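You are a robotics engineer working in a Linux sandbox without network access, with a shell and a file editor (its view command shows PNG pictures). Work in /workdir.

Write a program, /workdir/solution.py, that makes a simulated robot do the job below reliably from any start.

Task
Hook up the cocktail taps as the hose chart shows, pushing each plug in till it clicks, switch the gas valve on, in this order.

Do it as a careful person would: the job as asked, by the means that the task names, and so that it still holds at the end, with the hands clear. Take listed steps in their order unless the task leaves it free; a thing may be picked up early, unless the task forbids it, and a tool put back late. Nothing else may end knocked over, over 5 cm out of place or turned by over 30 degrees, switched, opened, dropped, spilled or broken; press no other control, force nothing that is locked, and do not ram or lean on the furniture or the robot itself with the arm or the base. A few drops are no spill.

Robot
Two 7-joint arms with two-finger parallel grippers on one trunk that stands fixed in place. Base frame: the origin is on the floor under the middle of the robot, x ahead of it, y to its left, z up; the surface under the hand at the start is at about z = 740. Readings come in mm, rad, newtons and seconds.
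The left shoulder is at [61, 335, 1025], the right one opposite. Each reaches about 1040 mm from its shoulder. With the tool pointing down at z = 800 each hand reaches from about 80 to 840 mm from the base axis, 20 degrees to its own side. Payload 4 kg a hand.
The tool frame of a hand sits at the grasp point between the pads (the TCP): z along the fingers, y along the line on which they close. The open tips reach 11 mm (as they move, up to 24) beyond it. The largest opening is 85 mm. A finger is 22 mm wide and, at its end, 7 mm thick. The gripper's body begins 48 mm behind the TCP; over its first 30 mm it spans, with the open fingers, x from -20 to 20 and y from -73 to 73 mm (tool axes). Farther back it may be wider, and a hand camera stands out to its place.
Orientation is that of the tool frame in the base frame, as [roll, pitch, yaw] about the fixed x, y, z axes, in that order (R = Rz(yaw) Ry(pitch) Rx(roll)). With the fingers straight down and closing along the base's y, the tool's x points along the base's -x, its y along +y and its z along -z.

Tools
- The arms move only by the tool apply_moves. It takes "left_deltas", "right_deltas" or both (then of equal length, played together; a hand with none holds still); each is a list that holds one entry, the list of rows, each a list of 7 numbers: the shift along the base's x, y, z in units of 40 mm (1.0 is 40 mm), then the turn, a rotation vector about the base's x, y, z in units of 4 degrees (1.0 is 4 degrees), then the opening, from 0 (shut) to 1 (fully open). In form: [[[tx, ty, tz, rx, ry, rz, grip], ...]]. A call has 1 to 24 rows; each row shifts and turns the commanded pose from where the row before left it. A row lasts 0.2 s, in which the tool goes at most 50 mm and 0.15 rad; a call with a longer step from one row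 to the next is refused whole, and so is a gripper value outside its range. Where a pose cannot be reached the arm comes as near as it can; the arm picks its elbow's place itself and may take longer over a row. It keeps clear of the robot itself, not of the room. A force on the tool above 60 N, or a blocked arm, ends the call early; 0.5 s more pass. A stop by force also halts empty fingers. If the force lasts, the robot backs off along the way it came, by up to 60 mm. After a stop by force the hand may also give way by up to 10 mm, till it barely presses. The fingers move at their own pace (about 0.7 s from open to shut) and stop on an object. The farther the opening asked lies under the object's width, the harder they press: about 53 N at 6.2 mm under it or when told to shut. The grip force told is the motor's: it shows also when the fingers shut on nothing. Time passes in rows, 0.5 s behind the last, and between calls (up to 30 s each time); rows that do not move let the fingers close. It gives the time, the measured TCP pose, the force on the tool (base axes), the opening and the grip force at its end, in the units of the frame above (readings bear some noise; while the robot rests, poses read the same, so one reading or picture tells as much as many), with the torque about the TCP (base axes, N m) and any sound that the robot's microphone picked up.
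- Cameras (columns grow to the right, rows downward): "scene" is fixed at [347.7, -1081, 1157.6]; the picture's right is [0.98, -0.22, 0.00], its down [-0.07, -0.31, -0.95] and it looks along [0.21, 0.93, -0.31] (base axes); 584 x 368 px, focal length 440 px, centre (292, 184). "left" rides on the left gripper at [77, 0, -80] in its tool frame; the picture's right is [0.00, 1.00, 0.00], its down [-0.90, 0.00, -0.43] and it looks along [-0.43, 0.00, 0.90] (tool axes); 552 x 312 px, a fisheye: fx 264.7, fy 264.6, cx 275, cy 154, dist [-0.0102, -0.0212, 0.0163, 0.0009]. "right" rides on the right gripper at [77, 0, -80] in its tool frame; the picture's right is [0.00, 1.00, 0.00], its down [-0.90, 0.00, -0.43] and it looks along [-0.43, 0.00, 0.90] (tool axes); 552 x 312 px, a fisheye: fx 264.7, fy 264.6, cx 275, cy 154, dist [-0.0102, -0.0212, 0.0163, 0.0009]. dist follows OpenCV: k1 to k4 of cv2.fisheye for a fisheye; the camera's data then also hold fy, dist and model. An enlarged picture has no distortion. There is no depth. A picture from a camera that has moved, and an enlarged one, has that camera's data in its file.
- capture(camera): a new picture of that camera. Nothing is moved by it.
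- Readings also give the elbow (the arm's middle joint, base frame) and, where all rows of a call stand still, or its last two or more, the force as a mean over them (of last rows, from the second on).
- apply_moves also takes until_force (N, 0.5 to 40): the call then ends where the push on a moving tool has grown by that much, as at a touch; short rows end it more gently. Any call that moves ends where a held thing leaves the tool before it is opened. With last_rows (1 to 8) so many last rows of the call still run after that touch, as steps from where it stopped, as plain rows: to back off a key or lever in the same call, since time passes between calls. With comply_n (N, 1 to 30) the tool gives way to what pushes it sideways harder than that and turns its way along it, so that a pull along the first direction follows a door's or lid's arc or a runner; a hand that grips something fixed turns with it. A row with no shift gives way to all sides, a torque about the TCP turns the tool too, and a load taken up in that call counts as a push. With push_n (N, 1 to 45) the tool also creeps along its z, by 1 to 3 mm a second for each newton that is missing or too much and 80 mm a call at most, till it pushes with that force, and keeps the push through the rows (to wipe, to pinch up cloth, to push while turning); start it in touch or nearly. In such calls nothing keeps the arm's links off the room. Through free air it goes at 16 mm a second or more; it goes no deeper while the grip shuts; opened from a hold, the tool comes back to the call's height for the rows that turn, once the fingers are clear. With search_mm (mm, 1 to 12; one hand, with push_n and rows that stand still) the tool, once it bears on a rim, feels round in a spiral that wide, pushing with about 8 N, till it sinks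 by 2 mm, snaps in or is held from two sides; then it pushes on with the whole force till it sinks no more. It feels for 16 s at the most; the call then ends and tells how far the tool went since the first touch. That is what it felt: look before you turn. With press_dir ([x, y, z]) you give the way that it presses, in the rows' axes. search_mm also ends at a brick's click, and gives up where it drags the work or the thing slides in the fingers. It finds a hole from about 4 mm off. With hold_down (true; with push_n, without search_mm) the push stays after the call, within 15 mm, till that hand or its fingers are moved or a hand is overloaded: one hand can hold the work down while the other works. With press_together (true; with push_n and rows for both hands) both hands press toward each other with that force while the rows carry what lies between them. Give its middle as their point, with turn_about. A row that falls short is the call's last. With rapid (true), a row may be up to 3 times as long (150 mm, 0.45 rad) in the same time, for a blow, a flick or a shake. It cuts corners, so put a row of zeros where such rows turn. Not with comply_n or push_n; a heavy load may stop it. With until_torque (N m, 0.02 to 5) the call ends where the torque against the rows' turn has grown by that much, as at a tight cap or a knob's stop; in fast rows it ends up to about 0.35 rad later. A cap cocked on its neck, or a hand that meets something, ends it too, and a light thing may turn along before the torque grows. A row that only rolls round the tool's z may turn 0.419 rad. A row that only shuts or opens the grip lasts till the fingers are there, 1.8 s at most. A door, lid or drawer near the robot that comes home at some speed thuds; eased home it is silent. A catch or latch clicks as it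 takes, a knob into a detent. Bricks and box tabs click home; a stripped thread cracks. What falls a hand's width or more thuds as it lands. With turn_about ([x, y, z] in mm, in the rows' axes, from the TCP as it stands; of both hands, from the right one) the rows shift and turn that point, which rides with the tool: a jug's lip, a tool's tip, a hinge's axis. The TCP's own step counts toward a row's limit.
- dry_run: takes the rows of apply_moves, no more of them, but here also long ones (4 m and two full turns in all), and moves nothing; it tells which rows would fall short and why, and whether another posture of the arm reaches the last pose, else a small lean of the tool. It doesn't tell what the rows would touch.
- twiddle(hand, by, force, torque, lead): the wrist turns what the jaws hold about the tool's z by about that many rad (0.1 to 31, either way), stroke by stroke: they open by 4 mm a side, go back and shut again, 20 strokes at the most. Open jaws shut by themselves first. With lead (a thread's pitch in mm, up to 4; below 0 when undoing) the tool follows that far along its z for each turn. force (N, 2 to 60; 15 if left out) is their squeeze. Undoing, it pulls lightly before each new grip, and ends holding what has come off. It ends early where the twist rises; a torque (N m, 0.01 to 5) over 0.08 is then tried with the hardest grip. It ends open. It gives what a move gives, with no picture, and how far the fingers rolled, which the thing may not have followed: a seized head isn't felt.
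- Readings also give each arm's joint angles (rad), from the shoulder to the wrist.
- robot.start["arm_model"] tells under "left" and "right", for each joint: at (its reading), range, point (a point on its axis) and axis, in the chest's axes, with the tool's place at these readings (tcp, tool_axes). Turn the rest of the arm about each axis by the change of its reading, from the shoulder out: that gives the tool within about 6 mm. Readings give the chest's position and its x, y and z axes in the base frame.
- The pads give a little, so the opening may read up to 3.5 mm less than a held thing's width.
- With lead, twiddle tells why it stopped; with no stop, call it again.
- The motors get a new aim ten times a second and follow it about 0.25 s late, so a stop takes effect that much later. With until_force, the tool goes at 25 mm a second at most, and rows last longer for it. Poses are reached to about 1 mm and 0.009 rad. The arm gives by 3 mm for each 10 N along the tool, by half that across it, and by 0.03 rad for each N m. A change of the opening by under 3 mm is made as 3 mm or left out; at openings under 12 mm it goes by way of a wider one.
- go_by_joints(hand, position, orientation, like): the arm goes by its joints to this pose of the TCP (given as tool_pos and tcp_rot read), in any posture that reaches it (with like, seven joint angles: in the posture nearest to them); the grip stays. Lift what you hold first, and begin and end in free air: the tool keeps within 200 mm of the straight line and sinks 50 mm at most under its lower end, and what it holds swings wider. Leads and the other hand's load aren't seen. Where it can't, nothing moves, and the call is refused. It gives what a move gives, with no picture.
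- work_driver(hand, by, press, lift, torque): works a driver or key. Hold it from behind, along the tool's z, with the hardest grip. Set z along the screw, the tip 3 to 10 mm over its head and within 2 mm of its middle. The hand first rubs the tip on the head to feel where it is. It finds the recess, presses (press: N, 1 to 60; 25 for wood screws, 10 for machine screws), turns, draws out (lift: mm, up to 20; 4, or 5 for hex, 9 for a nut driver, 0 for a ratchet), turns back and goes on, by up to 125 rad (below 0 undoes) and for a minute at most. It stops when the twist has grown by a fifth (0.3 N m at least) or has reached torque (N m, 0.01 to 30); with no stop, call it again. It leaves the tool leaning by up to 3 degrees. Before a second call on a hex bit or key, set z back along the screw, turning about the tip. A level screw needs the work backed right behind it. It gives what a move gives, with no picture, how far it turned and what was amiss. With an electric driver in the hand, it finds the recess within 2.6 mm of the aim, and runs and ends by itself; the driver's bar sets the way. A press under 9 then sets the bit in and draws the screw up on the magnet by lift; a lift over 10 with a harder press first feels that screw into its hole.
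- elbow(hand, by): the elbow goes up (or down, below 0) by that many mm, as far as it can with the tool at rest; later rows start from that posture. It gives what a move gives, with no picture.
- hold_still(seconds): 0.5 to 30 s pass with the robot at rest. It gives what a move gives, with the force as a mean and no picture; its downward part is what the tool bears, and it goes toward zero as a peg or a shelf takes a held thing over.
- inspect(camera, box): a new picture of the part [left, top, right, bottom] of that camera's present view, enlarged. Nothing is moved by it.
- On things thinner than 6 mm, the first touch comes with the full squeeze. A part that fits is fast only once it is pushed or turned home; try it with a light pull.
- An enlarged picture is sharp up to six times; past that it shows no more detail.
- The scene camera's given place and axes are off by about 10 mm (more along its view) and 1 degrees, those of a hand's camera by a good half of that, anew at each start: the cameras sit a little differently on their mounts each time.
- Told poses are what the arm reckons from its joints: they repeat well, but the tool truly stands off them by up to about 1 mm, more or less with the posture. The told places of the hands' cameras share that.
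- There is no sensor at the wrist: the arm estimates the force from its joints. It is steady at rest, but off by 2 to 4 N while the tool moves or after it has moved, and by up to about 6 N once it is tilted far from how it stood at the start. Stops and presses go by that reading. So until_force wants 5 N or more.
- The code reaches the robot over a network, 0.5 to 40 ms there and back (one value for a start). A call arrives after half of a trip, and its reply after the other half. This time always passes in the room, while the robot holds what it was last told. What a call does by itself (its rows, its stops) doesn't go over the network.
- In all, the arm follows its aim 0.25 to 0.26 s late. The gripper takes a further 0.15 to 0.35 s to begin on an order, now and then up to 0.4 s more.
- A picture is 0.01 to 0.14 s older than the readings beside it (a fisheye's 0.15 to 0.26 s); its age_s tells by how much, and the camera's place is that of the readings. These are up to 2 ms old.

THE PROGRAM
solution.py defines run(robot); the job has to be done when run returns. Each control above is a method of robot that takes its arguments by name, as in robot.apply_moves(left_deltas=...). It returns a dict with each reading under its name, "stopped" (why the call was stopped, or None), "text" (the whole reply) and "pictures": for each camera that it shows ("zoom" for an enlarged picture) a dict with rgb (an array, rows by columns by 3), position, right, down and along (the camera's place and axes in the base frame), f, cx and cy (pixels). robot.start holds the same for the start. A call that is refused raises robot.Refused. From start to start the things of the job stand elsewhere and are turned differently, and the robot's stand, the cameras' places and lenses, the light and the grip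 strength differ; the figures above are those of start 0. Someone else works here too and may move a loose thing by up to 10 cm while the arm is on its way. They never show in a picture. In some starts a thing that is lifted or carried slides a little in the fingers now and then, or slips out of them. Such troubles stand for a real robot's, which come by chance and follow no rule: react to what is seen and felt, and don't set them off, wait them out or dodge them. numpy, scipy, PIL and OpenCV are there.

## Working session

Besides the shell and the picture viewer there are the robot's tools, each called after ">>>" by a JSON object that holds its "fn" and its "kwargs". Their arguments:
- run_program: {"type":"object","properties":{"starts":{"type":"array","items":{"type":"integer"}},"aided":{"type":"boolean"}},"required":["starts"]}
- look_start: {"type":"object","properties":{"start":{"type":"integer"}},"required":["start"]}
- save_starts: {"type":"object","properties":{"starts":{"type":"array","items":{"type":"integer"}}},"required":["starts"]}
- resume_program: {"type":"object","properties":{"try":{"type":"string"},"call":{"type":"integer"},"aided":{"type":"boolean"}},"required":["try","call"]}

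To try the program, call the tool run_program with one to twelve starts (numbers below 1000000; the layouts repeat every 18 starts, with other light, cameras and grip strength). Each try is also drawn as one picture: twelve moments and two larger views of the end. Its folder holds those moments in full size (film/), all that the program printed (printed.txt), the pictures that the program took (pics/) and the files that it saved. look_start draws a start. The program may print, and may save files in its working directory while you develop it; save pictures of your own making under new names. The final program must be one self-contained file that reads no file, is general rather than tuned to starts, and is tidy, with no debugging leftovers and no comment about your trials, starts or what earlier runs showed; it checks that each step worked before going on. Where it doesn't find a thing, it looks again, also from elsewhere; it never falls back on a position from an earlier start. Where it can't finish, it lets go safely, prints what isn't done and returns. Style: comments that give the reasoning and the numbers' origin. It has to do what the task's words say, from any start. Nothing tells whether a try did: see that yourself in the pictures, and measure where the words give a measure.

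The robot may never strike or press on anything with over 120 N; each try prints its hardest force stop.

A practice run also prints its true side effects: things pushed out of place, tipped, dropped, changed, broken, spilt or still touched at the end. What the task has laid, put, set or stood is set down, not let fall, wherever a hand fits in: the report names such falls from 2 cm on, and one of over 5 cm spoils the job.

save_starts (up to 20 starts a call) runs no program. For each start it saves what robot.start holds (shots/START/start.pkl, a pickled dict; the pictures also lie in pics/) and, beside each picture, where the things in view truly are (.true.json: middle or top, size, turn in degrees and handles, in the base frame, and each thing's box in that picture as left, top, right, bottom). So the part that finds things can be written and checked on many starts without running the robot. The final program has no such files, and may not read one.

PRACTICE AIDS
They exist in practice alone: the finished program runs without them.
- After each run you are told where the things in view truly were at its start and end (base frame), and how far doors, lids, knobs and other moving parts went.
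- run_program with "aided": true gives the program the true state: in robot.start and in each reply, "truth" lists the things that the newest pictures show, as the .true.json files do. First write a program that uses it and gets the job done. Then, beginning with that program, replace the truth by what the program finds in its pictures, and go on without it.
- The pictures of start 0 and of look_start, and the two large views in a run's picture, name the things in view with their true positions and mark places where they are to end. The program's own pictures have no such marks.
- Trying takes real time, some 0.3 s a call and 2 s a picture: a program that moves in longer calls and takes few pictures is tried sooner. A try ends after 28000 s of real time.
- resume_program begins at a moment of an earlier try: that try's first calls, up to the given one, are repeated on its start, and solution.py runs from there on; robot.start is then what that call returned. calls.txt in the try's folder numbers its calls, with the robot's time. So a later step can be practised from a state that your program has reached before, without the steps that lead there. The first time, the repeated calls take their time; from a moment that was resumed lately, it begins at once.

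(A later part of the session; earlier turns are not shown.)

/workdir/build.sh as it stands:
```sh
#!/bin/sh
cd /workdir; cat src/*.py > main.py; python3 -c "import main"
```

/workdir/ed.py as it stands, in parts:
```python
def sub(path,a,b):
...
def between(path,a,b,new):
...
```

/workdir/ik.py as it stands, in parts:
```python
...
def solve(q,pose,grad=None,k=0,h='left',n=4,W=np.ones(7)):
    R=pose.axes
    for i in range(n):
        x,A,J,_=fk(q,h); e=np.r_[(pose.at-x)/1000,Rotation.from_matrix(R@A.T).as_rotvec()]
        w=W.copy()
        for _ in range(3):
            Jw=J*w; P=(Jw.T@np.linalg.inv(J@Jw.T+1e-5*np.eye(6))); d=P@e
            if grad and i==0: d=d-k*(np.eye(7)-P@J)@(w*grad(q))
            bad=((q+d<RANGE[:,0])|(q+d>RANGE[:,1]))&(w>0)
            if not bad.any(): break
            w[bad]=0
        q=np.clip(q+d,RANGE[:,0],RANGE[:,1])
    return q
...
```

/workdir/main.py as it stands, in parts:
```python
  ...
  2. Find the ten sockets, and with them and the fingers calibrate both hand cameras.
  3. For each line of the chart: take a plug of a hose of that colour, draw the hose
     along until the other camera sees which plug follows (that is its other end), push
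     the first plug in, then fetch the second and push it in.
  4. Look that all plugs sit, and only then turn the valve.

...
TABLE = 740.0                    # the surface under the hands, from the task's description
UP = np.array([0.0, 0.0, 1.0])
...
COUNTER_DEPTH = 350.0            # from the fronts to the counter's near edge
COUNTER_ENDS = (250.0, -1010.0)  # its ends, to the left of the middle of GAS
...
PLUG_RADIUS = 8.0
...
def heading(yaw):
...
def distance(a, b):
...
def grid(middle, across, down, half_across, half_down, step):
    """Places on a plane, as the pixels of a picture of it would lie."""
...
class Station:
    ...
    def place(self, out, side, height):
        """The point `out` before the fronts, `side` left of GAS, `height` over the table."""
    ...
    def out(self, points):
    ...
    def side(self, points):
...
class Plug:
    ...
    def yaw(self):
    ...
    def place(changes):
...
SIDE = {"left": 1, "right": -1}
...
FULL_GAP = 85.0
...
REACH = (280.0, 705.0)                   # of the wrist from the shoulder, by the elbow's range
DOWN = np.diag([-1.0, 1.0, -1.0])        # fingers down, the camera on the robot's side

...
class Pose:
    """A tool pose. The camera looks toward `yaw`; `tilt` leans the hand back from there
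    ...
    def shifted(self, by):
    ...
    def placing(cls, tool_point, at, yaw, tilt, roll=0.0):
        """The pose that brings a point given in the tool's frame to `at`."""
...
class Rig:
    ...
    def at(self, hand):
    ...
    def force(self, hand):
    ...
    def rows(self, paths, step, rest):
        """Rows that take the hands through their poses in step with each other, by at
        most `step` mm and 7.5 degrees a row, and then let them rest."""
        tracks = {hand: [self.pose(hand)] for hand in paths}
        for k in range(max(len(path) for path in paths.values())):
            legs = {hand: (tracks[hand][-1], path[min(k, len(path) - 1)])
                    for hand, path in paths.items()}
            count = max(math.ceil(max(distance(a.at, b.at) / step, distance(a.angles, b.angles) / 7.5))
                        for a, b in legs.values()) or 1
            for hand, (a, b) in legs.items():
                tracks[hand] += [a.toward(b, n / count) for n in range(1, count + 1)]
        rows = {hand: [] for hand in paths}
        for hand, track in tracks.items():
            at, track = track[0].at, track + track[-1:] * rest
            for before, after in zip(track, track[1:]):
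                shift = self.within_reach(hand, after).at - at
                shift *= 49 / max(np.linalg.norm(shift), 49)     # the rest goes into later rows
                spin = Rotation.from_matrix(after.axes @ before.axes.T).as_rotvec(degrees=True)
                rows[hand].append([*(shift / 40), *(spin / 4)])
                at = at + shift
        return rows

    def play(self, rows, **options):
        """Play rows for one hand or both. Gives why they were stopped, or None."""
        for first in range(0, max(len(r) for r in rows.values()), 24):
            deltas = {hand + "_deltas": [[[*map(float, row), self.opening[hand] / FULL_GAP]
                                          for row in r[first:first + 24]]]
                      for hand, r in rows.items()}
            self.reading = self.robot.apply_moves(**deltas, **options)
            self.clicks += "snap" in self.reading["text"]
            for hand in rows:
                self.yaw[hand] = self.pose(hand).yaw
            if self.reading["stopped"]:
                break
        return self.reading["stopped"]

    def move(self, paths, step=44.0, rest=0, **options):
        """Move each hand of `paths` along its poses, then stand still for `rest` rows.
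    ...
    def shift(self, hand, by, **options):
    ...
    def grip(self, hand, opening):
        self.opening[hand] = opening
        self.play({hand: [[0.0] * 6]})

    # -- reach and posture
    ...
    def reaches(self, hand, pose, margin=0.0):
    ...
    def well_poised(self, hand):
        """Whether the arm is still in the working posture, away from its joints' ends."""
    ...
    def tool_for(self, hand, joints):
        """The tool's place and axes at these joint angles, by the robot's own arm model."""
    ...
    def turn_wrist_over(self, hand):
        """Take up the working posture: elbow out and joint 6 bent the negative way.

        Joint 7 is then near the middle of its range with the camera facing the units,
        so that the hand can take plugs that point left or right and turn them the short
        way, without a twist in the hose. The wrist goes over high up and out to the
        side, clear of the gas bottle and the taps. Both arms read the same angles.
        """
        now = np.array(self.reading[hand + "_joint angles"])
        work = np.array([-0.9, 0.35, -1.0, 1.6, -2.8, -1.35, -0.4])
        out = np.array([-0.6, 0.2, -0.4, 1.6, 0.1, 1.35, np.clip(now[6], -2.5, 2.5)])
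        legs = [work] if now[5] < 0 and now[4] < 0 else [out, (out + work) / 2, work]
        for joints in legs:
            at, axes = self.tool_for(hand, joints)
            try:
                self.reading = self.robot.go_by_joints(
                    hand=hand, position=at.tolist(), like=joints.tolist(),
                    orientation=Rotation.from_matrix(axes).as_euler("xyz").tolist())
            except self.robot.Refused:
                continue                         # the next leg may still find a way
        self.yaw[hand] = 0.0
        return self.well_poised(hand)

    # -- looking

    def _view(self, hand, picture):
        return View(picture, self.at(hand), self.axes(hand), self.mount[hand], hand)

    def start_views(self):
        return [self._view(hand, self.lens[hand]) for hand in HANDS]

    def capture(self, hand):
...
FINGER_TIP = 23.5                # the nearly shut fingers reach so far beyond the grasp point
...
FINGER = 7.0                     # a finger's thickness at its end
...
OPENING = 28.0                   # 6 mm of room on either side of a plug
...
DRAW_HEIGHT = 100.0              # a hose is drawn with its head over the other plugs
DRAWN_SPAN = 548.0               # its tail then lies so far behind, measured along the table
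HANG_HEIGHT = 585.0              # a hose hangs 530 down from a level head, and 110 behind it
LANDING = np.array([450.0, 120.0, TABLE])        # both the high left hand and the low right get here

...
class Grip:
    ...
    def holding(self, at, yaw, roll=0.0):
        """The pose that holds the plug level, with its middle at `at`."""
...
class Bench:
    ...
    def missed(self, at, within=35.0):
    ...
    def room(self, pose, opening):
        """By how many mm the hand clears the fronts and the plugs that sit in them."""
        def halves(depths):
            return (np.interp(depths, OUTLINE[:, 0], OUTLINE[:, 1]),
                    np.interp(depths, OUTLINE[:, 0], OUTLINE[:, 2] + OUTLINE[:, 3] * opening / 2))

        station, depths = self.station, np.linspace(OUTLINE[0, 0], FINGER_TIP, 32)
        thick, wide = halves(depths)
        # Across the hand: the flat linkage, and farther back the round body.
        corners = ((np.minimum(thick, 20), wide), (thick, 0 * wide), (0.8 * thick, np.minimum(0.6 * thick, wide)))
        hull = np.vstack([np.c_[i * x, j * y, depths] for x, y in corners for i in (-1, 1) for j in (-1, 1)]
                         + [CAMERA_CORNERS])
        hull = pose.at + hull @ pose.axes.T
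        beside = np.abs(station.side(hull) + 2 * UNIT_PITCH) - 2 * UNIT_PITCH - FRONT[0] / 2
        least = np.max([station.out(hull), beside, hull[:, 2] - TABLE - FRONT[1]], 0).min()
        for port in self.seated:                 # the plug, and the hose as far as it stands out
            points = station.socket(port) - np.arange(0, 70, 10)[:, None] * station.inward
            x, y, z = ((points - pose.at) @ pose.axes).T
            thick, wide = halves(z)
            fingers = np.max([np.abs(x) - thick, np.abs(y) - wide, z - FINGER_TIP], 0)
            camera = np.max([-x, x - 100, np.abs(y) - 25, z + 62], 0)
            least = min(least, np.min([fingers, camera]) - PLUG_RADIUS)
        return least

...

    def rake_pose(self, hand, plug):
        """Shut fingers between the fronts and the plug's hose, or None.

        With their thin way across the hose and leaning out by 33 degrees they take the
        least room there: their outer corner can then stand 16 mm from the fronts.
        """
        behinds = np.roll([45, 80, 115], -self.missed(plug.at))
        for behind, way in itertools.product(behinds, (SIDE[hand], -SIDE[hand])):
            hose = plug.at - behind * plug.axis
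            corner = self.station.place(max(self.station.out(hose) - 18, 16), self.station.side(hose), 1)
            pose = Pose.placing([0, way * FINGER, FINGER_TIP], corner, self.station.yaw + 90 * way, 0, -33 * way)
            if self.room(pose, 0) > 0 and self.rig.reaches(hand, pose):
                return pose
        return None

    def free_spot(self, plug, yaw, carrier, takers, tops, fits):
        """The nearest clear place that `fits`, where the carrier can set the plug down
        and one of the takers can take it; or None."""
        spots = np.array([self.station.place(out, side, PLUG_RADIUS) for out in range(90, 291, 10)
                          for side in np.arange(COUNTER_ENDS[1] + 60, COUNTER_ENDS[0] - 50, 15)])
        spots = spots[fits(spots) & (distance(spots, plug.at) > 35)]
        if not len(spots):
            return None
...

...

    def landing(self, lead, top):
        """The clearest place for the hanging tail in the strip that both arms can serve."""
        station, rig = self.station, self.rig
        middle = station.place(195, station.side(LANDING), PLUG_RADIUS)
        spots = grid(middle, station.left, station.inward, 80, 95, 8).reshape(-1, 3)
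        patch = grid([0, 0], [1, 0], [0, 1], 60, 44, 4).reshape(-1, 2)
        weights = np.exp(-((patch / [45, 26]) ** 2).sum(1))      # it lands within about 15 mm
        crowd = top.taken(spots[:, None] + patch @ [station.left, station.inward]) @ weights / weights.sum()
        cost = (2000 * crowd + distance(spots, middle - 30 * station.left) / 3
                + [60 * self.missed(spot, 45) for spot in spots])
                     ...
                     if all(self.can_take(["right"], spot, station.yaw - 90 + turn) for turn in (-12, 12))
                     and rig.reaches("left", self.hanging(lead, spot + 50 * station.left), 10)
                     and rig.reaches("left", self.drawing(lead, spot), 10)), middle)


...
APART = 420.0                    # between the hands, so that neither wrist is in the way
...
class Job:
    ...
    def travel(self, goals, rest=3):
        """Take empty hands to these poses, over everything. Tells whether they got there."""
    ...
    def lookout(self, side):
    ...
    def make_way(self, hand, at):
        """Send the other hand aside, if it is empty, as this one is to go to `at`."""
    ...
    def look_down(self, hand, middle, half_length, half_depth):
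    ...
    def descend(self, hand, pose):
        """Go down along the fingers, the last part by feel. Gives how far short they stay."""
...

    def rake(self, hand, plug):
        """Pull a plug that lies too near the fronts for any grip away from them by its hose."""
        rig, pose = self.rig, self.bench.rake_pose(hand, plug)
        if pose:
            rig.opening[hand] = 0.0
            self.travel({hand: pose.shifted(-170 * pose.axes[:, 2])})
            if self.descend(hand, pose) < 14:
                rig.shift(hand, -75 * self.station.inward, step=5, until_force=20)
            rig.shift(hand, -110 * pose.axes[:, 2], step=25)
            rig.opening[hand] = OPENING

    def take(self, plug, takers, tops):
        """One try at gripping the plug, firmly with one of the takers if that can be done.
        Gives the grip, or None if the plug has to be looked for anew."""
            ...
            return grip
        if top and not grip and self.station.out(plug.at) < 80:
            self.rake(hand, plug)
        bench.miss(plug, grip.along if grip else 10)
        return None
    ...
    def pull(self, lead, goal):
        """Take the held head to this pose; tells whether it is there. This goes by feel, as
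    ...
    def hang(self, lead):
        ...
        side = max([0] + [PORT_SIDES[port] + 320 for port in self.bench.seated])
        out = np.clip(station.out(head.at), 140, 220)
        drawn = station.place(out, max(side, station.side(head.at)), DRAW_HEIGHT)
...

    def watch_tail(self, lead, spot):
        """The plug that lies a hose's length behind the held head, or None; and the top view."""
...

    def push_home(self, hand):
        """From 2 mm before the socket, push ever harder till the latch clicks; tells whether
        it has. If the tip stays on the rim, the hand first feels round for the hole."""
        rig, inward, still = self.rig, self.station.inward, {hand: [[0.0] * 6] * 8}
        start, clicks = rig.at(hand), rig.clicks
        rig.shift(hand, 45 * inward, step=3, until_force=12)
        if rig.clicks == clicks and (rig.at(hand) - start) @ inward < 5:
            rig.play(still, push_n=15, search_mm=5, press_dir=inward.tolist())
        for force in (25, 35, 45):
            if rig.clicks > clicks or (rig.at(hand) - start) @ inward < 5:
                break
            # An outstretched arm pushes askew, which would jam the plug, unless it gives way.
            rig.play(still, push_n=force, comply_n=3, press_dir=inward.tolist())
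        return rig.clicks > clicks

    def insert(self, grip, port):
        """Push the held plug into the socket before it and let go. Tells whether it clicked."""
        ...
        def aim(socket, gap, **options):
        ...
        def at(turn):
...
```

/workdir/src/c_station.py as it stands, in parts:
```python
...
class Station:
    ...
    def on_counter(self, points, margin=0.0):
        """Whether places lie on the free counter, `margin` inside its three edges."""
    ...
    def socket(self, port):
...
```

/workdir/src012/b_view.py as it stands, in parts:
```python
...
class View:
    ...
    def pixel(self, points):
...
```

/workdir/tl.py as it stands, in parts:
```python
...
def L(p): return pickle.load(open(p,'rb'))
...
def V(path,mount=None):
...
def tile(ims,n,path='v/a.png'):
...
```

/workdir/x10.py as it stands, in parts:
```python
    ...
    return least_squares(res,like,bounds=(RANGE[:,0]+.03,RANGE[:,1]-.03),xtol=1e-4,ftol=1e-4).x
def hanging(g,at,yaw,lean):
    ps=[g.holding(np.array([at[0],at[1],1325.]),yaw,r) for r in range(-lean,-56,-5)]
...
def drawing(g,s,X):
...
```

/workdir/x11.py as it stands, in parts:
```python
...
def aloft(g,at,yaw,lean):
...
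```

```bash
cd /workdir && python3 lg.py 016_start16 495 545 f | grep -v survey | cut -c1-330; python3 lg.py 016_start16 625 640 f | grep -v survey| cut -c1-330; ls runs/016_start16 | grep "v06[0-9]\|v07[0-9]" | tr '\n' ' '
```

```text
504 c234 lc v68 top <w 335,-143 y115 s0.50>
510 c237 descend 0.9 (332.3,-146.7,24.6)
514 c240 cl [L firm r0 c1] False gap 30.7
520 c250 choose <w 336,-138 y115>
520 c250 clear_way False
520 c250 poise L
540 c254 lc v78 None <w 336,-138 y115>
545 c265 choose <w 336,-135 y114>
545 c265 clear_way False
625 c317 choose <w 338,-139 y110>
625 c317 clear_way False
636 c319 lc v121 None <w 338,-139 y110>
v060_survey_left.pkl v061_survey_right.pkl v062_survey_right.pkl v063_seek_right.pkl v064_seek_right.pkl v065_seek_left.pkl v066_seek_right.pkl v067_seek_right.pkl v068_lookclosely_left.pkl v069_survey_left.pkl v070_survey_left.pkl v071_survey_right.pkl v072_survey_right.pkl v073_seek_right.pkl v074_seek_left.pkl v075_seek_right.pkl v076_seek_right.pkl v077_seek_left.pkl v078_lookclosely_left.pkl v079_survey_left.pkl 
```

```bash
cd /workdir && cat > x14.py <<'E'
from tl import *
st=L('runs/016_start16/state.pkl')['station']
for n in (49,68,78,121):
    v=V(glob.glob(f'runs/016_start16/v{n:03d}_*')[0])
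    for t in v.truth:
        if 'white plug' in t['name'] and st.out(np.array(t['centre']))>280: print(n,round(st.out(np.array(t['centre']))),round(st.side(np.array(t['centre']))),t['centre'][2],t.get('yaw'),t.get('tilt'))
E
./py x14.py; ./py sh.py 016_start16:68 016_start16:78 016_start16:121
```

```text
49 318 -133 748.0 22.0 90
68 338 -137 730.0 -53.0 71
78 340 -137 730.0 -68.0 74
121 340 -137 729.0 -66.0 73
```

View /workdir/v/a.png

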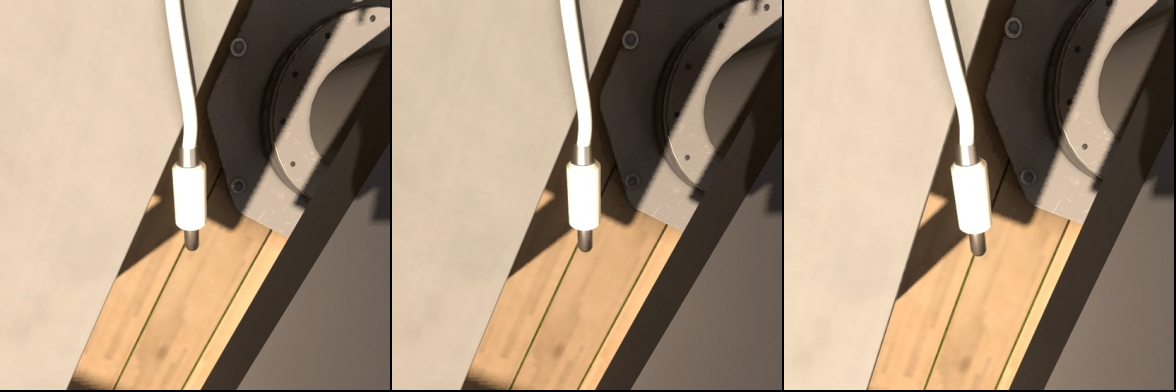

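```bash
cd /workdir && cat src/b_view.py | sed -n 1,92p; cat > x15.py <<'E'
from tl import *
ims=[]
for r in ['012_start0','012_start2','016_start14','016_start16','016_start7','016_start13','010_start5','010_start3','010_start9']:
    st=L(f'runs/{r}/state.pkl')['station']; v=V(sorted(glob.glob(f'runs/{r}/v*survey_left*'))[0])
    pts=np.array([[st.place(o,s,0) for s in np.arange(280,-20,-1.5)] for o in np.arange(200,420,1.)])
    uv=v.pixel(pts.reshape(-1,3)).reshape(*pts.shape[:2],2).astype(np.float32); im=cv2.remap(v.rgb,uv[...,0],uv[...,1],cv2.INTER_LINEAR)
    im[100,::4]=(255,0,0); im[150,::4]=(0,255,0); cv2.putText(im,f"{r[4:]} {st.origin[0]:.0f}",(2,14),0,.45,(255,0,0)); ims.append(im)
tile(ims,5)
E
./py x15.py
```

```text
# ---------------------------------------------------------------------------- pictures

class View:
    """A hand camera's picture, with the tool's pose and the camera's mount on the tool.

    The camera's place is worked out from the tool's, so that a better mount can be
    put in later and so that what is seen is told in the same terms as the moves.
    """

    def __init__(self, picture, tcp, tool_axes, mount, hand=None):
        self.picture, self.hand = picture, hand
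        self.rgb = np.ascontiguousarray(picture["rgb"])
        self.tcp, self.tool_axes = tcp, tool_axes
        self.position = tcp + tool_axes @ mount[0]
        self.axes = tool_axes @ mount[1]            # columns: right, down, along
        self.focal = np.array([picture["f"], picture.get("fy", picture["f"])])
        self.centre = np.array([picture["cx"], picture["cy"]])
        self.dist = picture["dist"] if picture.get("model") == "fisheye" else None

    def remounted(self, mount):
        return View(self.picture, self.tcp, self.tool_axes, mount, self.hand)

    def _bend(self, angle):
        return 1 + angle ** 2 * np.polyval(self.dist[::-1], angle ** 2)

    def pixel(self, points):
        q = (np.asarray(points, float) - self.position) @ self.axes
        if self.dist is None:
            scale = 1 / np.maximum(q[..., 2], 1e-3)
        else:
            radius = np.hypot(q[..., 0], q[..., 1]) + 1e-9
            angle = np.minimum(np.arctan2(radius, q[..., 2]), 1.5)
            scale = angle * self._bend(angle) / radius
        return self.centre + self.focal * q[..., :2] * scale[..., None]

    def ray(self, pixels):
        q = (np.asarray(pixels, float) - self.centre) / self.focal
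        radius = np.hypot(q[..., 0], q[..., 1]) + 1e-9
        angle = np.arctan(radius) if self.dist is None else radius
        if self.dist is not None:
            for _ in range(6):
                angle = radius / self._bend(angle)
        across = q * (np.sin(angle) / radius)[..., None]
        return np.concatenate([across, np.cos(angle)[..., None]], -1) @ self.axes.T

    def shows(self, points, margin=2):
        uv = self.pixel(points)
        height, width = self.rgb.shape[:2]
        inside = ((uv >= margin) & (uv <= [width - 1 - margin, height - 1 - margin])).all(-1)
        if self.dist is not None:                   # the fisheye's corners are black
            inside &= np.linalg.norm(uv - self.centre, axis=-1) < 272 - margin
        return inside

    def sample(self, points, image=None):
        """The picture's colours, or those of a filtered copy, at a 2-d array of places."""
        uv = self.pixel(points).astype(np.float32)
        image = self.rgb.astype(np.float32) if image is None else image
        return cv2.remap(image, uv[..., 0], uv[..., 1], cv2.INTER_LINEAR,
                         borderMode=cv2.BORDER_REPLICATE)


def grid(middle, across, down, half_across, half_down, step):
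    """Places on a plane, as the pixels of a picture of it would lie."""
    u = np.arange(-round(half_across / step), round(half_across / step) + 1) * step
    v = np.arange(-round(half_down / step), round(half_down / step) + 1) * step
    return (np.asarray(middle, float) + u[None, :, None] * np.asarray(across, float)
            + v[:, None, None] * np.asarray(down, float))


def log_colour(rgb):
    """In logarithms, light and colour cast are offsets; the 12 tames the grain in the dark."""
    return np.log(np.asarray(rgb, np.float32) + 12)


def chroma(logs):
    return np.stack([logs[..., 0] - logs[..., 1], logs[..., 2] - logs[..., 1]], -1)


def disc(diameter):
    size = max(1, int(round(diameter))) | 1
    return cv2.getStructuringElement(cv2.MORPH_ELLIPSE, (size, size))


# Which way each label's colour lies from grey, as (log red/green, log blue/green).
LABEL_HUES = np.array([unit(h) for h in ((1.0, 0.0), (0.2, -1.0), (-0.9, -0.4), (-0.8, 0.6))])


def hue_strength(tint, hue):
    """How far a tint goes toward a hue, less what it strays from it."""
    return tint @ hue - np.abs(tint @ [-hue[1], hue[0]])
```

View /workdir/v/a.png

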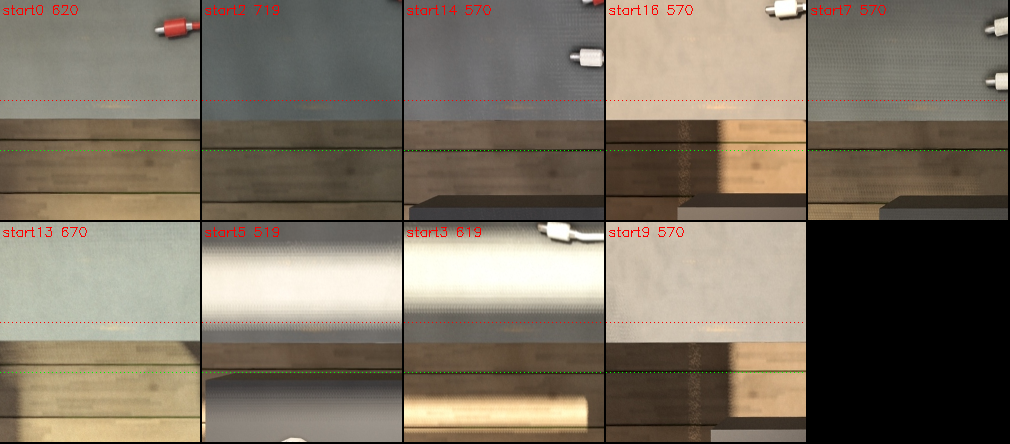

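```bash
cd /workdir && cat src/e_plugs.py; grep -n "COUNTER" src/*.py; grep -n "def on_counter" -A8 src/c_station.py; cat > x15.py <<'E'
from tl import *
ims=[]
for r in ['012_start2','016_start16','010_start5']:
    st=L(f'runs/{r}/state.pkl')['station']
    for h,k,s0 in(('left',0,250),('right',1,-1010)):
        v=V(sorted(glob.glob(f'runs/{r}/v*survey_{h}*'))[k])
        pts=np.array([[st.place(o,s,0) for s in np.arange(s0+85,s0-85,-1)] for o in np.arange(0,360,2.)])
        uv=v.pixel(pts.reshape(-1,3)).reshape(*pts.shape[:2],2).astype(np.float32); im=cv2.remap(v.rgb,uv[...,0],uv[...,1],cv2.INTER_LINEAR)
        im[::4,85]=(255,0,0); ims.append(im)
tile(ims,6)
E
./py x15.py
```

```text
# ---------------------------------------------------------------------------- plugs

@dataclass(eq=False)
class Plug:
    """A plug: the middle of its body, the way its nipple points, and how well it was seen."""
    colour: str
    at: np.ndarray
    axis: np.ndarray
    score: float = 0.0

    @property
    def yaw(self):
        return math.degrees(math.atan2(self.axis[1], self.axis[0]))

    @property
    def pitch(self):
        return math.degrees(math.asin(self.axis[2]))


def standing_out(logs, colour):
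    """The measure in which a plug of this colour exceeds whatever lies round it."""
    return logs[..., 0] - logs[..., 1] if colour == "red" else logs[..., 1]


def firmness(contrast):
    """From 0 to 1 for an edge: a faint one in the sun must count nearly as a strong one."""
    contrast = np.maximum(contrast, 0)
    return contrast / (contrast + 0.12)


ANY, COLOURED, LIGHTER = range(3)        # how an edge's inner side differs from its outer one


def open_edges(slant):
    """Points on the edges of a plug in plain view, three to an edge, from close-ups of it.

    `slant` is the cotangent of the angle between the axis and the line of sight. A point
    is (along, across, toward the camera, outward along, outward across). Each edge comes
    with its weight and its kind of contrast.
    """
    stretch = math.hypot(1, slant)               # lengths along the axis look shorter by this
    far = 1 if slant > 0 else -1                 # the half of a rim that makes the front outline

    def flank(first, last, radius, side):
        return [(a, side * radius, 0, 0, side) for a in np.linspace(first, last, 3)]

    def rim(along, radius, acrosses, half, outward):
        return [(along, b, half * math.sqrt(radius ** 2 - b ** 2), outward * stretch, 0.5 * b / radius)
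                for b in acrosses]

    middle = (-1.8, 0, 1.8)
    edges = [(rim(TIP, 2.0, (-1, 0, 1), far, 1), 1.0, ANY),
             (rim(15.1, 7.5 if slant > 0 else 3.3, middle, 1, 1), 1.0, ANY),
             (rim(-BODY_HALF, 5.2, middle, 1, -1), 1.0, ANY),            # body to ferrule
             (rim(-FERRULE, 3.3, middle, 1, -1), 1.0, ANY)]              # ferrule to hose
    for side in (-1, 1):
        edges += [(flank(a, a + 6.5, PLUG_RADIUS, side), 1.0, COLOURED) for a in (-12.0, -2.5, 7.0)]
        edges += [(rim(15.3, 7.6, side * np.array([4.8, 5.6, 6.4]), far, 1), 1.5, COLOURED),
                  (rim(-14.5, 7.6, side * np.array([5.9, 6.4, 6.9]), -far, -1), 1.0, COLOURED),
                  (flank(min(18 + 8 * max(slant, 0), 27), 28.5, 3.3, side), 0.7, ANY),
                  (flank(-21, -23.5, 4.5, side), 0.3, ANY)]
    return edges


def held_edges(slant):
    """The same for a plug between the fingers. Its flanks lie in deep shadow there, but
    its rings show, and their widths tell how far off they are."""
    edges = [([(a, 3.3 * side, 0, 0, side) for a in (26, 27.5, 29)], 0.5, ANY) for side in (-1, 1)]
    for along, radius, arc, count, weight, kind, way in (
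            (-FERRULE, 3.8, 60, 1, 1.0, LIGHTER, 1), (-15.8, 4.5, 60, 1, 1.0, LIGHTER, -1),
            (-14.2, 7.9, 120, 5, 1.0, LIGHTER, 1), (15.25, 7.6, 80, 3, 1.5, COLOURED, 1),
            (TIP, 2.0, 50, 1, 1.0, ANY, 1)):
        angles = np.radians(np.linspace(-arc, arc, 3 * count))
        sin, cos = np.sin(angles), np.cos(angles)
        points = np.c_[along + 0 * sin, radius * sin, radius * cos, way * math.hypot(1, slant) * cos, way * sin]
        edges += [(three, weight, kind) for three in points.reshape(count, 3, 5)]
    return edges


def fit_edges(view, guess, left, model, spread, widths, starts):
    """Lay a model's edges on those of the picture, from blunt to sharp by `widths`.

    Changes to the guess are told along it, to the `left` and up in mm, then as yaw and
    pitch in degrees. The search sets out from the best of the changes in `starts`, and
    `spread` tells how large they may be expected to be; 0 keeps a value. The score is
    about 0.75 for a clear plug.
    """
    spread = np.array(spread, float)
    frame = np.array([guess.axis, left, np.cross(guess.axis, left)])
    line = guess.at - view.position
    slant = line @ guess.axis / np.linalg.norm(np.cross(line, guess.axis))
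    rows, weights, kinds = map(np.array, zip(*model(slant)))
    outward = np.pad(rows[..., 3:], ((0, 0), (0, 0), (0, 1)))
    pixel = np.linalg.norm(line) / view.focal[0]
    logs = log_colour(view.rgb)
    free = spread > 0

    def place(changes):
        axes = guess.axis + np.tan(np.radians(changes[:, 3:])) @ frame[1:]
        return guess.at + changes[:, :3] @ frame, axes / np.linalg.norm(axes, axis=1, keepdims=True)

    def scores(changes, image, width):
        middles, axes = place(changes)
        sides = np.cross(axes, middles - view.position)
        sides /= np.linalg.norm(sides, axis=1, keepdims=True)
        own = np.stack([rows[..., :3] + way * width * outward for way in (-1, 1)]).reshape(-1, 3)
        points = middles[:, None] + own @ np.stack([axes, sides, np.cross(axes, sides)], 1)
        inner, outer = view.sample(points, image).reshape(len(changes), 2, -1, 3, 3).swapaxes(0, 1)
        step = inner - outer
        contrast = np.choose(kinds[:, None], [np.abs(step).max(-1), standing_out(step, guess.colour), step[..., 0]])
        # A geometric mean, so that a few strong edges can't make up for missing ones.
        return np.exp(np.log(firmness(contrast).mean(-1) + 0.15) @ weights / weights.sum()) - 0.15

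    def best(changes, count, image, width):
        merit = scores(changes, image, width) - 0.01 * ((changes[:, free] / spread[free]) ** 2).sum(1)
        return changes[np.argsort(-merit, kind="stable")[:count]]

    def climb(change, image, width):
        for size in (0.6 * width, 0.25 * width):
            for _ in range(12):
                before, change = change, best(change + moves * size, 1, image, width)[0]
                if (change == before).all():
                    break
        return change

    moves = np.zeros((3 ** free.sum(), 5))
    moves[:, free] = list(itertools.product((0, -1, 1), repeat=free.sum()))
    moves *= [1, 1, 1, 2.5, 5]
    if free[2]:                                  # the picture changes least along the line of sight
        moves[:, :3] = moves[:, :3] @ np.array([[1, 0, 0], [0, 1, 0], 4 * frame @ unit(line)])
    changes = np.array(starts, float)
    for width, count in zip(np.maximum(widths, 1.3 * pixel), (24, 8, 4, 2)):
        image = cv2.GaussianBlur(logs, (0, 0), 0.45 * width / pixel)
        changes = np.array([climb(change, image, width) for change in best(changes, count, image, width)])
    changes = best(changes, 1, image, width)
    middles, axes = place(changes)
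    return Plug(guess.colour, middles[0], axes[0], scores(changes, image, width)[0])


def fit_level(view, guess, along, across, yaw, starts=(0,)):
    """Fit a level plug in plain view at a known height; `starts` are shifts along it."""
    return fit_edges(view, guess, heading(guess.yaw + 90), open_edges, (along, across, 0, yaw, 0),
                     (2.0, 1.2, 0.7, 0.5), [(start, 0, 0, 0, 0) for start in starts])


def fit_held(view, guess):
    """Fit the plug in the fingers. It may have slid or turned between the pads, and it
    sits deeper if it lay on another hose when it was taken."""
    starts = itertools.product(range(-9, 10), (-0.8, 0, 0.8), range(-4, 15, 2), [0], range(-21, 22, 3))
    return fit_edges(view, guess, view.tool_axes[:, 1], held_edges, (6.5, 2, 5, 2.5, 10),
                     (0.8, 0.45, 0.25), list(starts))


def trail(view, plug):
    """From 0 to 1: how clearly a hose leads away from the plug's ferrule."""
    clearness = []
    for turn in range(-40, 41, 10):
        way, side = heading(plug.yaw + 180 + turn), heading(plug.yaw + 90 + turn)
        places = grid(plug.at - FERRULE * plug.axis + 13.5 * way, side, way, 7, 10.5, 3.5)
        values = standing_out(log_colour(view.sample(places)), plug.colour)
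        ridge = values[:, 2] - values[:, [0, 4]].mean(1)
        clearness.append(np.exp(np.log(firmness(ridge - 0.08) + 0.1).mean()) - 0.1)
    return max(clearness)


def fit_lying(view, guess):
    """Fit a plug on the table. Its two ends look much alike, so it is taken to point
    against the guess only on clear evidence. Two hoses that cross have a plug's outline
    too, so the score is marked down if the body is patchy or duller than its hose."""
    fits = [fit_level(view, Plug(guess.colour, guess.at, way * guess.axis), 4, 3, 8) for way in (1, -1)]
    forward, backward = (fit.score + 0.3 * trail(view, fit) for fit in fits)
    plug = fits[1] if backward > forward + 0.14 else fits[0]
    plug.score = max(fit.score for fit in fits)
    side = unit(np.cross(plug.axis, plug.at - view.position))
    body = log_colour(view.sample(grid(plug.at, plug.axis, side, 10, 5, 2.5)))
    around = log_colour(view.sample(grid(plug.at, plug.axis, side, 40, 24, 4.0)))
    if (np.median(standing_out(body, "red")) > 0.45) != (plug.colour == "red"):
        plug.score = 0.0
    body, around = standing_out(body, plug.colour), standing_out(around, plug.colour)
    patchy = np.median(np.ptp(body, axis=0)) - 0.25
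    dull = np.percentile(around, 90) - np.median(body)
    plug.score -= 0.15 * max(patchy, 0) + 0.3 * max(dull, 0)
    return plug


class TopView:
    """A view cast on the plane of the lying plugs' axes, one pixel to the millimetre."""

    def __init__(self, view, middle, half_length, half_depth, station):
        self.view = view
        self.axes = np.array([-station.left, -station.inward])
        self.places = grid([middle[0], middle[1], TABLE + PLUG_RADIUS], *self.axes,
                           half_length, half_depth, 1.0)
        self.seen = view.shows(self.places, 8) & station.on_counter(self.places, -10)
        self.logs = cv2.GaussianBlur(log_colour(view.sample(self.places)), (0, 0), 0.9)
        self.clutter = self._clutter()

    def _cells(self, points):
        uv = np.rint((np.asarray(points) - self.places[0, 0]) @ self.axes.T).astype(int)
        inside = np.clip(uv, 0, np.array(self.seen.shape[::-1]) - 1)
        return (inside[..., 1], inside[..., 0]), (inside == uv).all(-1)

    def covers(self, points):
        cells, inside = self._cells(points)
        return inside & self.seen[cells]

    def taken(self, points):
        """Whether a hose or plug is seen at these places."""
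        return self.covers(points) & self.clutter[self._cells(points)[0]]

    def _clutter(self):
        # Hoses are both narrow and lighter than most of what lies round them; a patch of
        # sun is only the latter, a strip of table between two shadows only the former.
        light = self.logs[..., 0].copy()
        narrow = cv2.morphologyEx(light, cv2.MORPH_TOPHAT, disc(15))
        lighter = light - cv2.medianBlur((light * 44 + 0.5).astype(np.uint8), 61) / 44
        peak = cv2.dilate(narrow, disc(7))
        burnt_out = light > log_colour(245)
        white = (narrow > np.maximum(0.14, 0.5 * peak)) & ((lighter > 0.14) | burnt_out)
        white |= burnt_out & (narrow > 0.06)
        red = standing_out(self.logs, "red")
        mask = (white | (red - np.median(red) > 0.45)).astype(np.uint8)
        return cv2.morphologyEx(mask, cv2.MORPH_OPEN, disc(3)) > 0

    def plugs(self, colour, most, behind):
        """Plugs of this colour, the best seen first: oblongs of a body's size are sought
        in all places and directions, and the `most` best are then fitted. They are
        expected to point away from the place `behind`."""
        rim, (height, width) = 24, self.seen.shape
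        padded = np.pad(standing_out(self.logs, colour), rim, mode="edge")

        def read(yaw, along, across):
            u, v = np.rint(self.axes @ (along * heading(yaw) + across * heading(yaw + 90))).astype(int)
            return padded[rim + v:rim + v + height:2, rim + u:rim + u + width:2]

        yaws, oblong = np.arange(0.0, 180.0, 7.5), []
        for yaw in yaws:
            total = 0
            for i, j in itertools.product((-1, 1), repeat=2):
                flank = sum(read(yaw, a * i, 5.5 * j) - read(yaw, a * i, 10.5 * j) for a in (3, 11)) / 2
                corner = read(yaw, 11 * i, 5.5 * j) - read(yaw, 21 * i, 6.5 * j)
                total = total + np.log(firmness(flank) + 0.1) + np.log(firmness(corner) + 0.1)
            oblong.append(np.exp(total / 8) - 0.1)
        best, yaw_at = np.max(oblong, 0) * self.seen[::2, ::2], yaws[np.argmax(oblong, 0)]
        places, found = self.places[::2, ::2], []
        for _ in range(most):
            at = np.unravel_index(best.argmax(), best.shape)
            if best[at] < 0.2:
                break
            best[np.linalg.norm(places - places[at], axis=-1) < 13] = 0
            axis = heading(yaw_at[at])
            axis *= math.copysign(1, axis @ (places[at] - behind))
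            found.append(fit_lying(self.view, Plug(colour, places[at], axis)))
        return distinct(found)


def distinct(plugs):
    """Of plugs that lie in one another's place, keep the best seen."""
    kept = []
    for plug in sorted(plugs, key=lambda plug: -plug.score):
        if all(abs((plug.at - k.at) @ k.axis) > 28 or np.linalg.norm(np.cross(plug.at - k.at, k.axis)) > 11
               for k in kept):
            kept.append(plug)
    return kept


src/a_head.py:33:COUNTER_DEPTH = 350.0            # from the fronts to the counter's near edge
src/a_head.py:34:COUNTER_ENDS = (250.0, -1010.0)  # its ends, to the left of the middle of GAS
src/c_station.py:30:        return ((out > 8) & (out < COUNTER_DEPTH - margin)
src/c_station.py:31:                & (side < COUNTER_ENDS[0] - margin) & (side > COUNTER_ENDS[1] + margin))
src/h_bench.py:194:                          for side in np.arange(COUNTER_ENDS[1] + 60, COUNTER_ENDS[0] - 50, 15)])
27:    def on_counter(self, points, margin=0.0):
28-        """Whether places lie on the free counter, `margin` inside its three edges."""
29-        out, side = self.out(points), self.side(points)
30-        return ((out > 8) & (out < COUNTER_DEPTH - margin)
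31-                & (side < COUNTER_ENDS[0] - margin) & (side > COUNTER_ENDS[1] + margin))
32-
33-    def socket(self, port):
34-        return self.place(0, PORT_SIDES[port], SOCKET_HEIGHT)
35-
```

View /workdir/v/a.png

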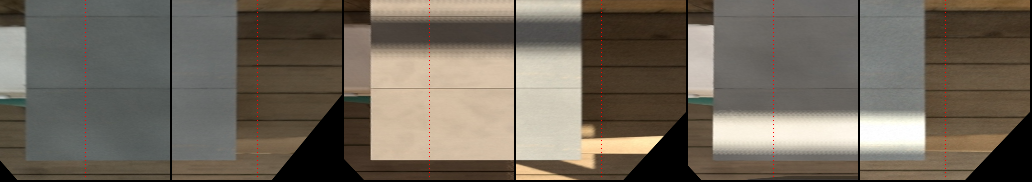

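```bash
cd /workdir && rm -rf src016 && cp -r src src016 && cat ed.py && cat > e1.py <<'E'
from ed import *
A,C,E_,G,H,I=['src/'+n+'.py' for n in('a_head','c_station','e_plugs','g_rig','h_bench','i_job')]
sub(A,'COUNTER_DEPTH = 350.0 ','COUNTER_DEPTH = 320.0 ')
sub(A,'COUNTER_ENDS = (250.0, -1010.0)  #','COUNTER_ENDS = (310.0, -990.0)   #')
between(A,'  3. For each line','  4. Look that','''  3. For each line of the chart: the left hand takes a hose of that colour by one plug,
     lifts it out of the heap and lays it down on top, so that its other plug lies free
     and is known. The right hand takes that one, and both are pushed in till they click.
''')
sub(E_,'station.on_counter(self.places, -10)','station.on_counter(self.places, -40)')
# ---- rig
sub(G,'''DOWN = np.diag''','''ROW_UNITS = np.array([40.0] * 3 + [4.0] * 3)     # of a row's shift and turn
DOWN = np.diag''')
sub(G,'rows[hand].append([*(shift / 40), *(spin / 4)])','rows[hand].append(np.r_[shift, spin])')
sub(G,'[[[*map(float, row), self.opening[hand] / FULL_GAP]','[[[*map(float, row / ROW_UNITS), self.opening[hand] / FULL_GAP]')
sub(G,'''        self.play({hand: [[0.0] * 6]})
''','''        self.play({hand: [np.zeros(6)]})

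    def press(self, hand, way):
        """Push harder step by step, till a latch clicks or the wrist gives way; then ease off.

        Under load the arm bends askew, which would jam a plug. So each step also takes
        back the hand's turn, and yields to the sideways force by 0.2 mm a newton.
        """
        start, axes, idle, clicks = self.at(hand), self.axes(hand), self.force(hand), self.clicks
        asked = np.zeros(6)
        for _ in range(16):
            load = self.force(hand) - idle
            turn = Rotation.from_matrix(axes @ self.axes(hand).T).as_rotvec(degrees=True)
            if self.clicks > clicks or load @ way < -46 or np.linalg.norm(turn) > 1.6:
                break
            row = np.r_[3.5 * way + 0.2 * (load - (load @ way) * way), turn]
            asked += row
            if self.play({hand: [row]}):
                return                           # the stop has eased it off
        asked[:3] -= self.at(hand) - start
        self.play({hand: [-asked / 3] * 3})
''')
between(G,'''        for joints in legs:
            at, axes''','''    # -- looking''','''        for joints in legs:                      # if one is refused, the next may still find a way
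            self.go_by_joints(hand, *self.tool_for(hand, joints), joints)
        self.yaw[hand] = 0.0
        return self.well_poised(hand)

    def go_by_joints(self, hand, at, axes, like):
        """Go to a pose in the posture nearest to these joint angles; tells whether it was allowed."""
        try:
            self.reading = self.robot.go_by_joints(
                hand=hand, position=at.tolist(), like=list(map(float, like)),
                orientation=Rotation.from_matrix(axes).as_euler("xyz").tolist())
        except self.robot.Refused:
            return False
        return True

    def swing_aloft(self, pose):
        """Take the left hand to a high pose. The upper arm stands nearly upright there,
        and rows would leave it to chance which way it tips afterwards. So the posture
        is named: the elbow points 60 degrees to the left of the wrist."""
        arm = self.arm("left", pose)
        like = [-math.atan2(arm[1], arm[0]) - 1.05, 0.3, -1.45, 1.1, -2.6, -1.7, -0.73 - math.radians(pose.yaw)]
        self.go_by_joints("left", pose.at, pose.axes, like)
        self.move({"left": [pose]}, step=15, rest=8)         # meanwhile the hose stops swinging

    def brace(self, hand, way):
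        """Put the elbow where joints 5 and 6 best share a push. Each gives way at about
        9 N m, so that one alone bears only 28 N at the hand's length."""
        def lever():
            joints = np.array(self.reading[hand + "_joint angles"])
            tcp, *nudged = (self.tool_for(hand, joints + nudge)[0] for nudge in (0, *0.01 * np.eye(7)[4:6]))
            return np.abs((np.array(nudged) - tcp) @ way).max(), self.reading[hand + "_elbow"][2]

        tried = [lever()]
        for by in (50, -100, -60):
            self.reading = self.robot.elbow(hand=hand, by=by)
            tried.append(lever())
        if tried[-1] != min(tried):
            self.reading = self.robot.elbow(hand=hand, by=float(min(tried)[1] - tried[-1][1]))

''')
# ---- bench
between(H,'DRAWN_SPAN = 548.0','LANDING =','''DRAWN_SPAN = 533.0               # its tail then lies so far behind, measured along the table
HANG_HEIGHT = 585.0              # a hose hangs 530 down from a level head,
HANG_BEHIND = 110.0              # and so far behind it
HANG_LINE = 420.0                # a high hand nearer than this x would have its wrist over the shoulder
''')
between(H,'    def rake_pose','    def free_spot','''    def rake_pose(self, hand, plug, inward):
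        """Shut fingers beside the plug's hose, set to draw it inward (1) or outward (-1); or None.

        With their thin way across the hose and leaning that way by 33 degrees they take
        the least room: their outer corner can then stand 16 mm from the fronts.
        """
        station, behinds = self.station, np.roll([45, 80, 115], -self.missed(plug.at))
        for behind, way in itertools.product(behinds, (SIDE[hand], -SIDE[hand])):
            hose, lean = plug.at - behind * plug.axis, inward * way
            corner = station.place(max(station.out(hose) + 18 * inward, 16), station.side(hose), 1)
            pose = Pose.placing([0, -lean * FINGER, FINGER_TIP], corner, station.yaw + 90 * way, 0, 33 * lean)
            if self.room(pose, 0) > 0 and self.rig.reaches(hand, pose):
                return pose
        return None

''')
sub(H,'''for out in range(90, 291, 10)
                          for side in np.arange(COUNTER_ENDS[1] + 60, COUNTER_ENDS[0] - 50, 15)])''','''
                          for out in np.arange(90, COUNTER_DEPTH - 60, 10)
                          for side in np.arange(COUNTER_ENDS[1] + 60, COUNTER_ENDS[0] - 100, 15)])''')
sub(H,'PLUG_RADIUS) \n','PLUG_RADIUS)\n')
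between(H,'    def hanging(','    def landing(','''    def aloft(self, lead, at, yaw):
        """The pose that holds a head high up. The hand has to lean for that: toward the top
        by up to 27 degrees for the range of joint 6, and farther where reach demands it."""
        least = max(27 - (TABLE + HANG_HEIGHT - at[2]) / 3.5, 0)
        poses = [lead.holding(at, self.station.yaw + yaw, -roll) for roll in np.arange(least, 58, 3)]
        return next((pose for pose in poses if self.rig.reaches("left", pose, 20)), poses[-1])

    def laying(self, lead, spot):
        """The poses that lay a hanging hose down with its tail at `spot`; the first is over it.

        Once the tip has touched, the head goes as much to the left as down, so the tail
        topples the right way and stays. Near the robot the head is turned and led askew.
        """
        station, ahead = self.station, max(HANG_LINE - spot[0], 0)
        first, last = np.degrees(np.arccos([min(ahead / HANG_BEHIND, 0.9), ahead / DRAWN_SPAN]))
        over = (spot - 75 * station.left + HANG_BEHIND * heading(station.yaw + first)
                + (HANG_HEIGHT - PLUG_RADIUS) * UP)
        touch = over + 25 * station.left - 65 * UP
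        end = spot + DRAWN_SPAN * heading(station.yaw + last) + (DRAW_HEIGHT - PLUG_RADIUS) * UP
        return [self.aloft(lead, over, first)] + [
            self.aloft(lead, touch + share * (end - touch), first + share * (last - first))
            for share in (0, 0.1, 0.25, 0.5, 1)]

''')
between(H,'        middle = station.place(195','        patch = grid([0, 0], [1, 0]','''        farthest = min(COUNTER_DEPTH - 65, station.out(HANG_LINE * station.inward) + HANG_BEHIND + 20)
        middle = station.place((farthest + 95) / 2, station.side(LANDING), PLUG_RADIUS)
        spots = grid(middle, station.left, station.inward, 80, (farthest - 95) / 2, 8).reshape(-1, 3)
''')
sub(H,'''                     and rig.reaches("left", self.hanging(lead, spot + 50 * station.left), 10)
                     and rig.reaches("left", self.drawing(lead, spot), 10)), middle)''','''                     and all(rig.reaches("left", pose, 10) for pose in self.laying(lead, spot))), middle)''')
sub(H,'distance(spots, middle - 30 * station.left) / 3','distance(spots, middle - 20 * station.left) / 3')
# ---- job
between(I,'    def rake(','    def take(','''    def rake(self, hand, plug):
        """Draw a plug that can't be gripped away from the fronts or the edge, by its hose."""
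        rig, inward = self.rig, 1 if self.station.out(plug.at) > COUNTER_DEPTH / 2 else -1
        pose = self.bench.rake_pose(hand, plug, inward)
        if pose:
            rig.opening[hand] = 0.0
            if self.travel({hand: pose.shifted(-170 * pose.axes[:, 2])}):
                if self.descend(hand, pose) < 14:
                    rig.shift(hand, (85 + 10 * inward) * inward * self.station.inward, step=5, until_force=20)
                rig.shift(hand, -110 * pose.axes[:, 2], step=25)
            rig.opening[hand] = OPENING

''')
sub(I,'''        if top and not grip and self.station.out(plug.at) < 80:
            self.rake(hand, plug)''','''        out = self.station.out(plug.at)              # past the edge a plug sags, and is seen amiss
        if out > COUNTER_DEPTH - 15 or (top and not grip and not 80 < out < COUNTER_DEPTH - 80):
            self.rake(hand, plug)''')
between(I,'        out = np.clip(station.out(head.at), 140, 220)','    def watch_tail','''        out = min(np.clip(station.out(head.at), 140, 220), station.out(HANG_LINE * station.inward))
        drawn = station.place(out, max(side, station.side(head.at)), DRAW_HEIGHT)
        self.make_way("left", station.place(out, side, 0))
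        return all(self.pull(lead, goal) for goal in (
            self.rig.pose("left").shifted((drawn - head.at) * UP), lead.holding(drawn, station.yaw + 90),
            *(self.bench.aloft(lead, station.place(out, side, height), 90) for height in (450, HANG_HEIGHT))))

    def lay_down(self, lead):
        """Lay the hanging hose on top of the others, with its tail in a clear place. Gives that place."""
        rig, station, bench = self.rig, self.station, self.bench
        side = station.side(LANDING)
        self.travel({"right": self.lookout(min(side - 150, station.side(rig.at("left")) - APART))})
        spot = bench.landing(lead, self.look_down("right", station.place(180, side, 0), 150, 180))
        over, *down = bench.laying(lead, spot)
        self.make_way("left", over.at)
        rig.swing_aloft(over)
        rig.move({"left": down}, step=22)
        return spot

''')
between(I,'    def push_home','    def insert','''    def push_home(self, hand):
        """Push from 2 mm before the socket; tells whether the latch has clicked. The catch
        lies 11 mm on; a touch much sooner is the rim, and the hand feels round for the hole."""
        rig, inward = self.rig, self.station.inward
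        start, clicks = rig.at(hand), rig.clicks
        for search in (False, True):
            if search:
                rig.play({hand: [np.zeros(6)] * 8}, push_n=15, search_mm=5, press_dir=inward.tolist())
            rig.shift(hand, 45 * inward, step=3, until_force=12)
            if (rig.at(hand) - start) @ inward > 5:
                if rig.clicks == clicks:
                    rig.press(hand, inward)
                break
        return rig.clicks > clicks

''')
sub(I,'''        for _ in range(3):
            if not (aim(station.socket(port), 14''','''        for attempt in range(3):
            if attempt == 1:
                rig.brace(hand, station.inward)
            if not (aim(station.socket(port), 14''')
E
python3 e1.py && ./build.sh && grep -n "def out" -B12 -A8 src/c_station.py | head -40
```

```text
def sub(path,a,b):
    path='/workdir/src/'+path if '/' not in path else path
    s=open(path).read(); assert s.count(a)==1,(path,a[:60],s.count(a)); open(path,'w').write(s.replace(a,b))
def between(path,a,b,new):
    path='/workdir/src/'+path; s=open(path).read(); i=s.index(a); j=s.index(b,i); open(path,'w').write(s[:i]+new+s[j:])Traceback (most recent call last):
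  File "/workdir/e1.py", line 5, in <module>
    between(A,'  3. For each line','  4. Look that','''  3. For each line of the chart: the left hand takes a hose of that colour by one plug,
    ~~~~~~~^^^^^^^^^^^^^^^^^^^^^^^^^^^^^^^^^^^^^^^^^^^^^^^^^^^^^^^^^^^^^^^^^^^^^^^^^^^^^^^^^^^^^^^^^^^^^^^^^^^^^^^^^^^^^^^^^^^^^^^^^^^^^^^^^^^
         lifts it out of the heap and lays it down on top, so that its other plug lies free
         ^^^^^^^^^^^^^^^^^^^^^^^^^^^^^^^^^^^^^^^^^^^^^^^^^^^^^^^^^^^^^^^^^^^^^^^^^^^^^^^^^^
         and is known. The right hand takes that one, and both are pushed in till they click.
         ^^^^^^^^^^^^^^^^^^^^^^^^^^^^^^^^^^^^^^^^^^^^^^^^^^^^^^^^^^^^^^^^^^^^^^^^^^^^^^^^^^^^
    ''')
    ^^^^
  File "/workdir/ed.py", line 5, in between
    path='/workdir/src/'+path; s=open(path).read(); i=s.index(a); j=s.index(b,i); open(path,'w').write(s[:i]+new+s[j:])
                                 ~~~~^^^^^^
FileNotFoundError: [Errno 2] No such file or directory: '/workdir/src/src/a_head.py'
```

```bash
cd /workdir && cp src016/* src/ && sed -i "s#\['src/'+n+'.py' for#[n+'.py' for#" e1.py && python3 e1.py && ./build.sh && sed -n 1,40p src/c_station.py
```

```text
# ---------------------------------------------------------------------------- the units

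@dataclass
class Station:
    """The row of units: the middle between the GAS sockets, and the way plugs go in."""
    origin: np.ndarray
    yaw: float

    @property
    def inward(self):
        return heading(self.yaw)

    @property
    def left(self):
        return heading(self.yaw + 90)

    def place(self, out, side, height):
        """The point `out` before the fronts, `side` left of GAS, `height` over the table."""
        return self.origin - out * self.inward + side * self.left + (height - SOCKET_HEIGHT) * UP

    def out(self, points):
        return (self.origin - points) @ self.inward

    def side(self, points):
        return (points - self.origin) @ self.left

    def on_counter(self, points, margin=0.0):
        """Whether places lie on the free counter, `margin` inside its three edges."""
        out, side = self.out(points), self.side(points)
        return ((out > 8) & (out < COUNTER_DEPTH - margin)
                & (side < COUNTER_ENDS[0] - margin) & (side > COUNTER_ENDS[1] + margin))

    def socket(self, port):
        return self.place(0, PORT_SIDES[port], SOCKET_HEIGHT)

    def home(self, port):
        """Where the middle of a plug is when it has clicked in."""
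        return self.place(BODY_HALF, PORT_SIDES[port], SOCKET_HEIGHT)
```

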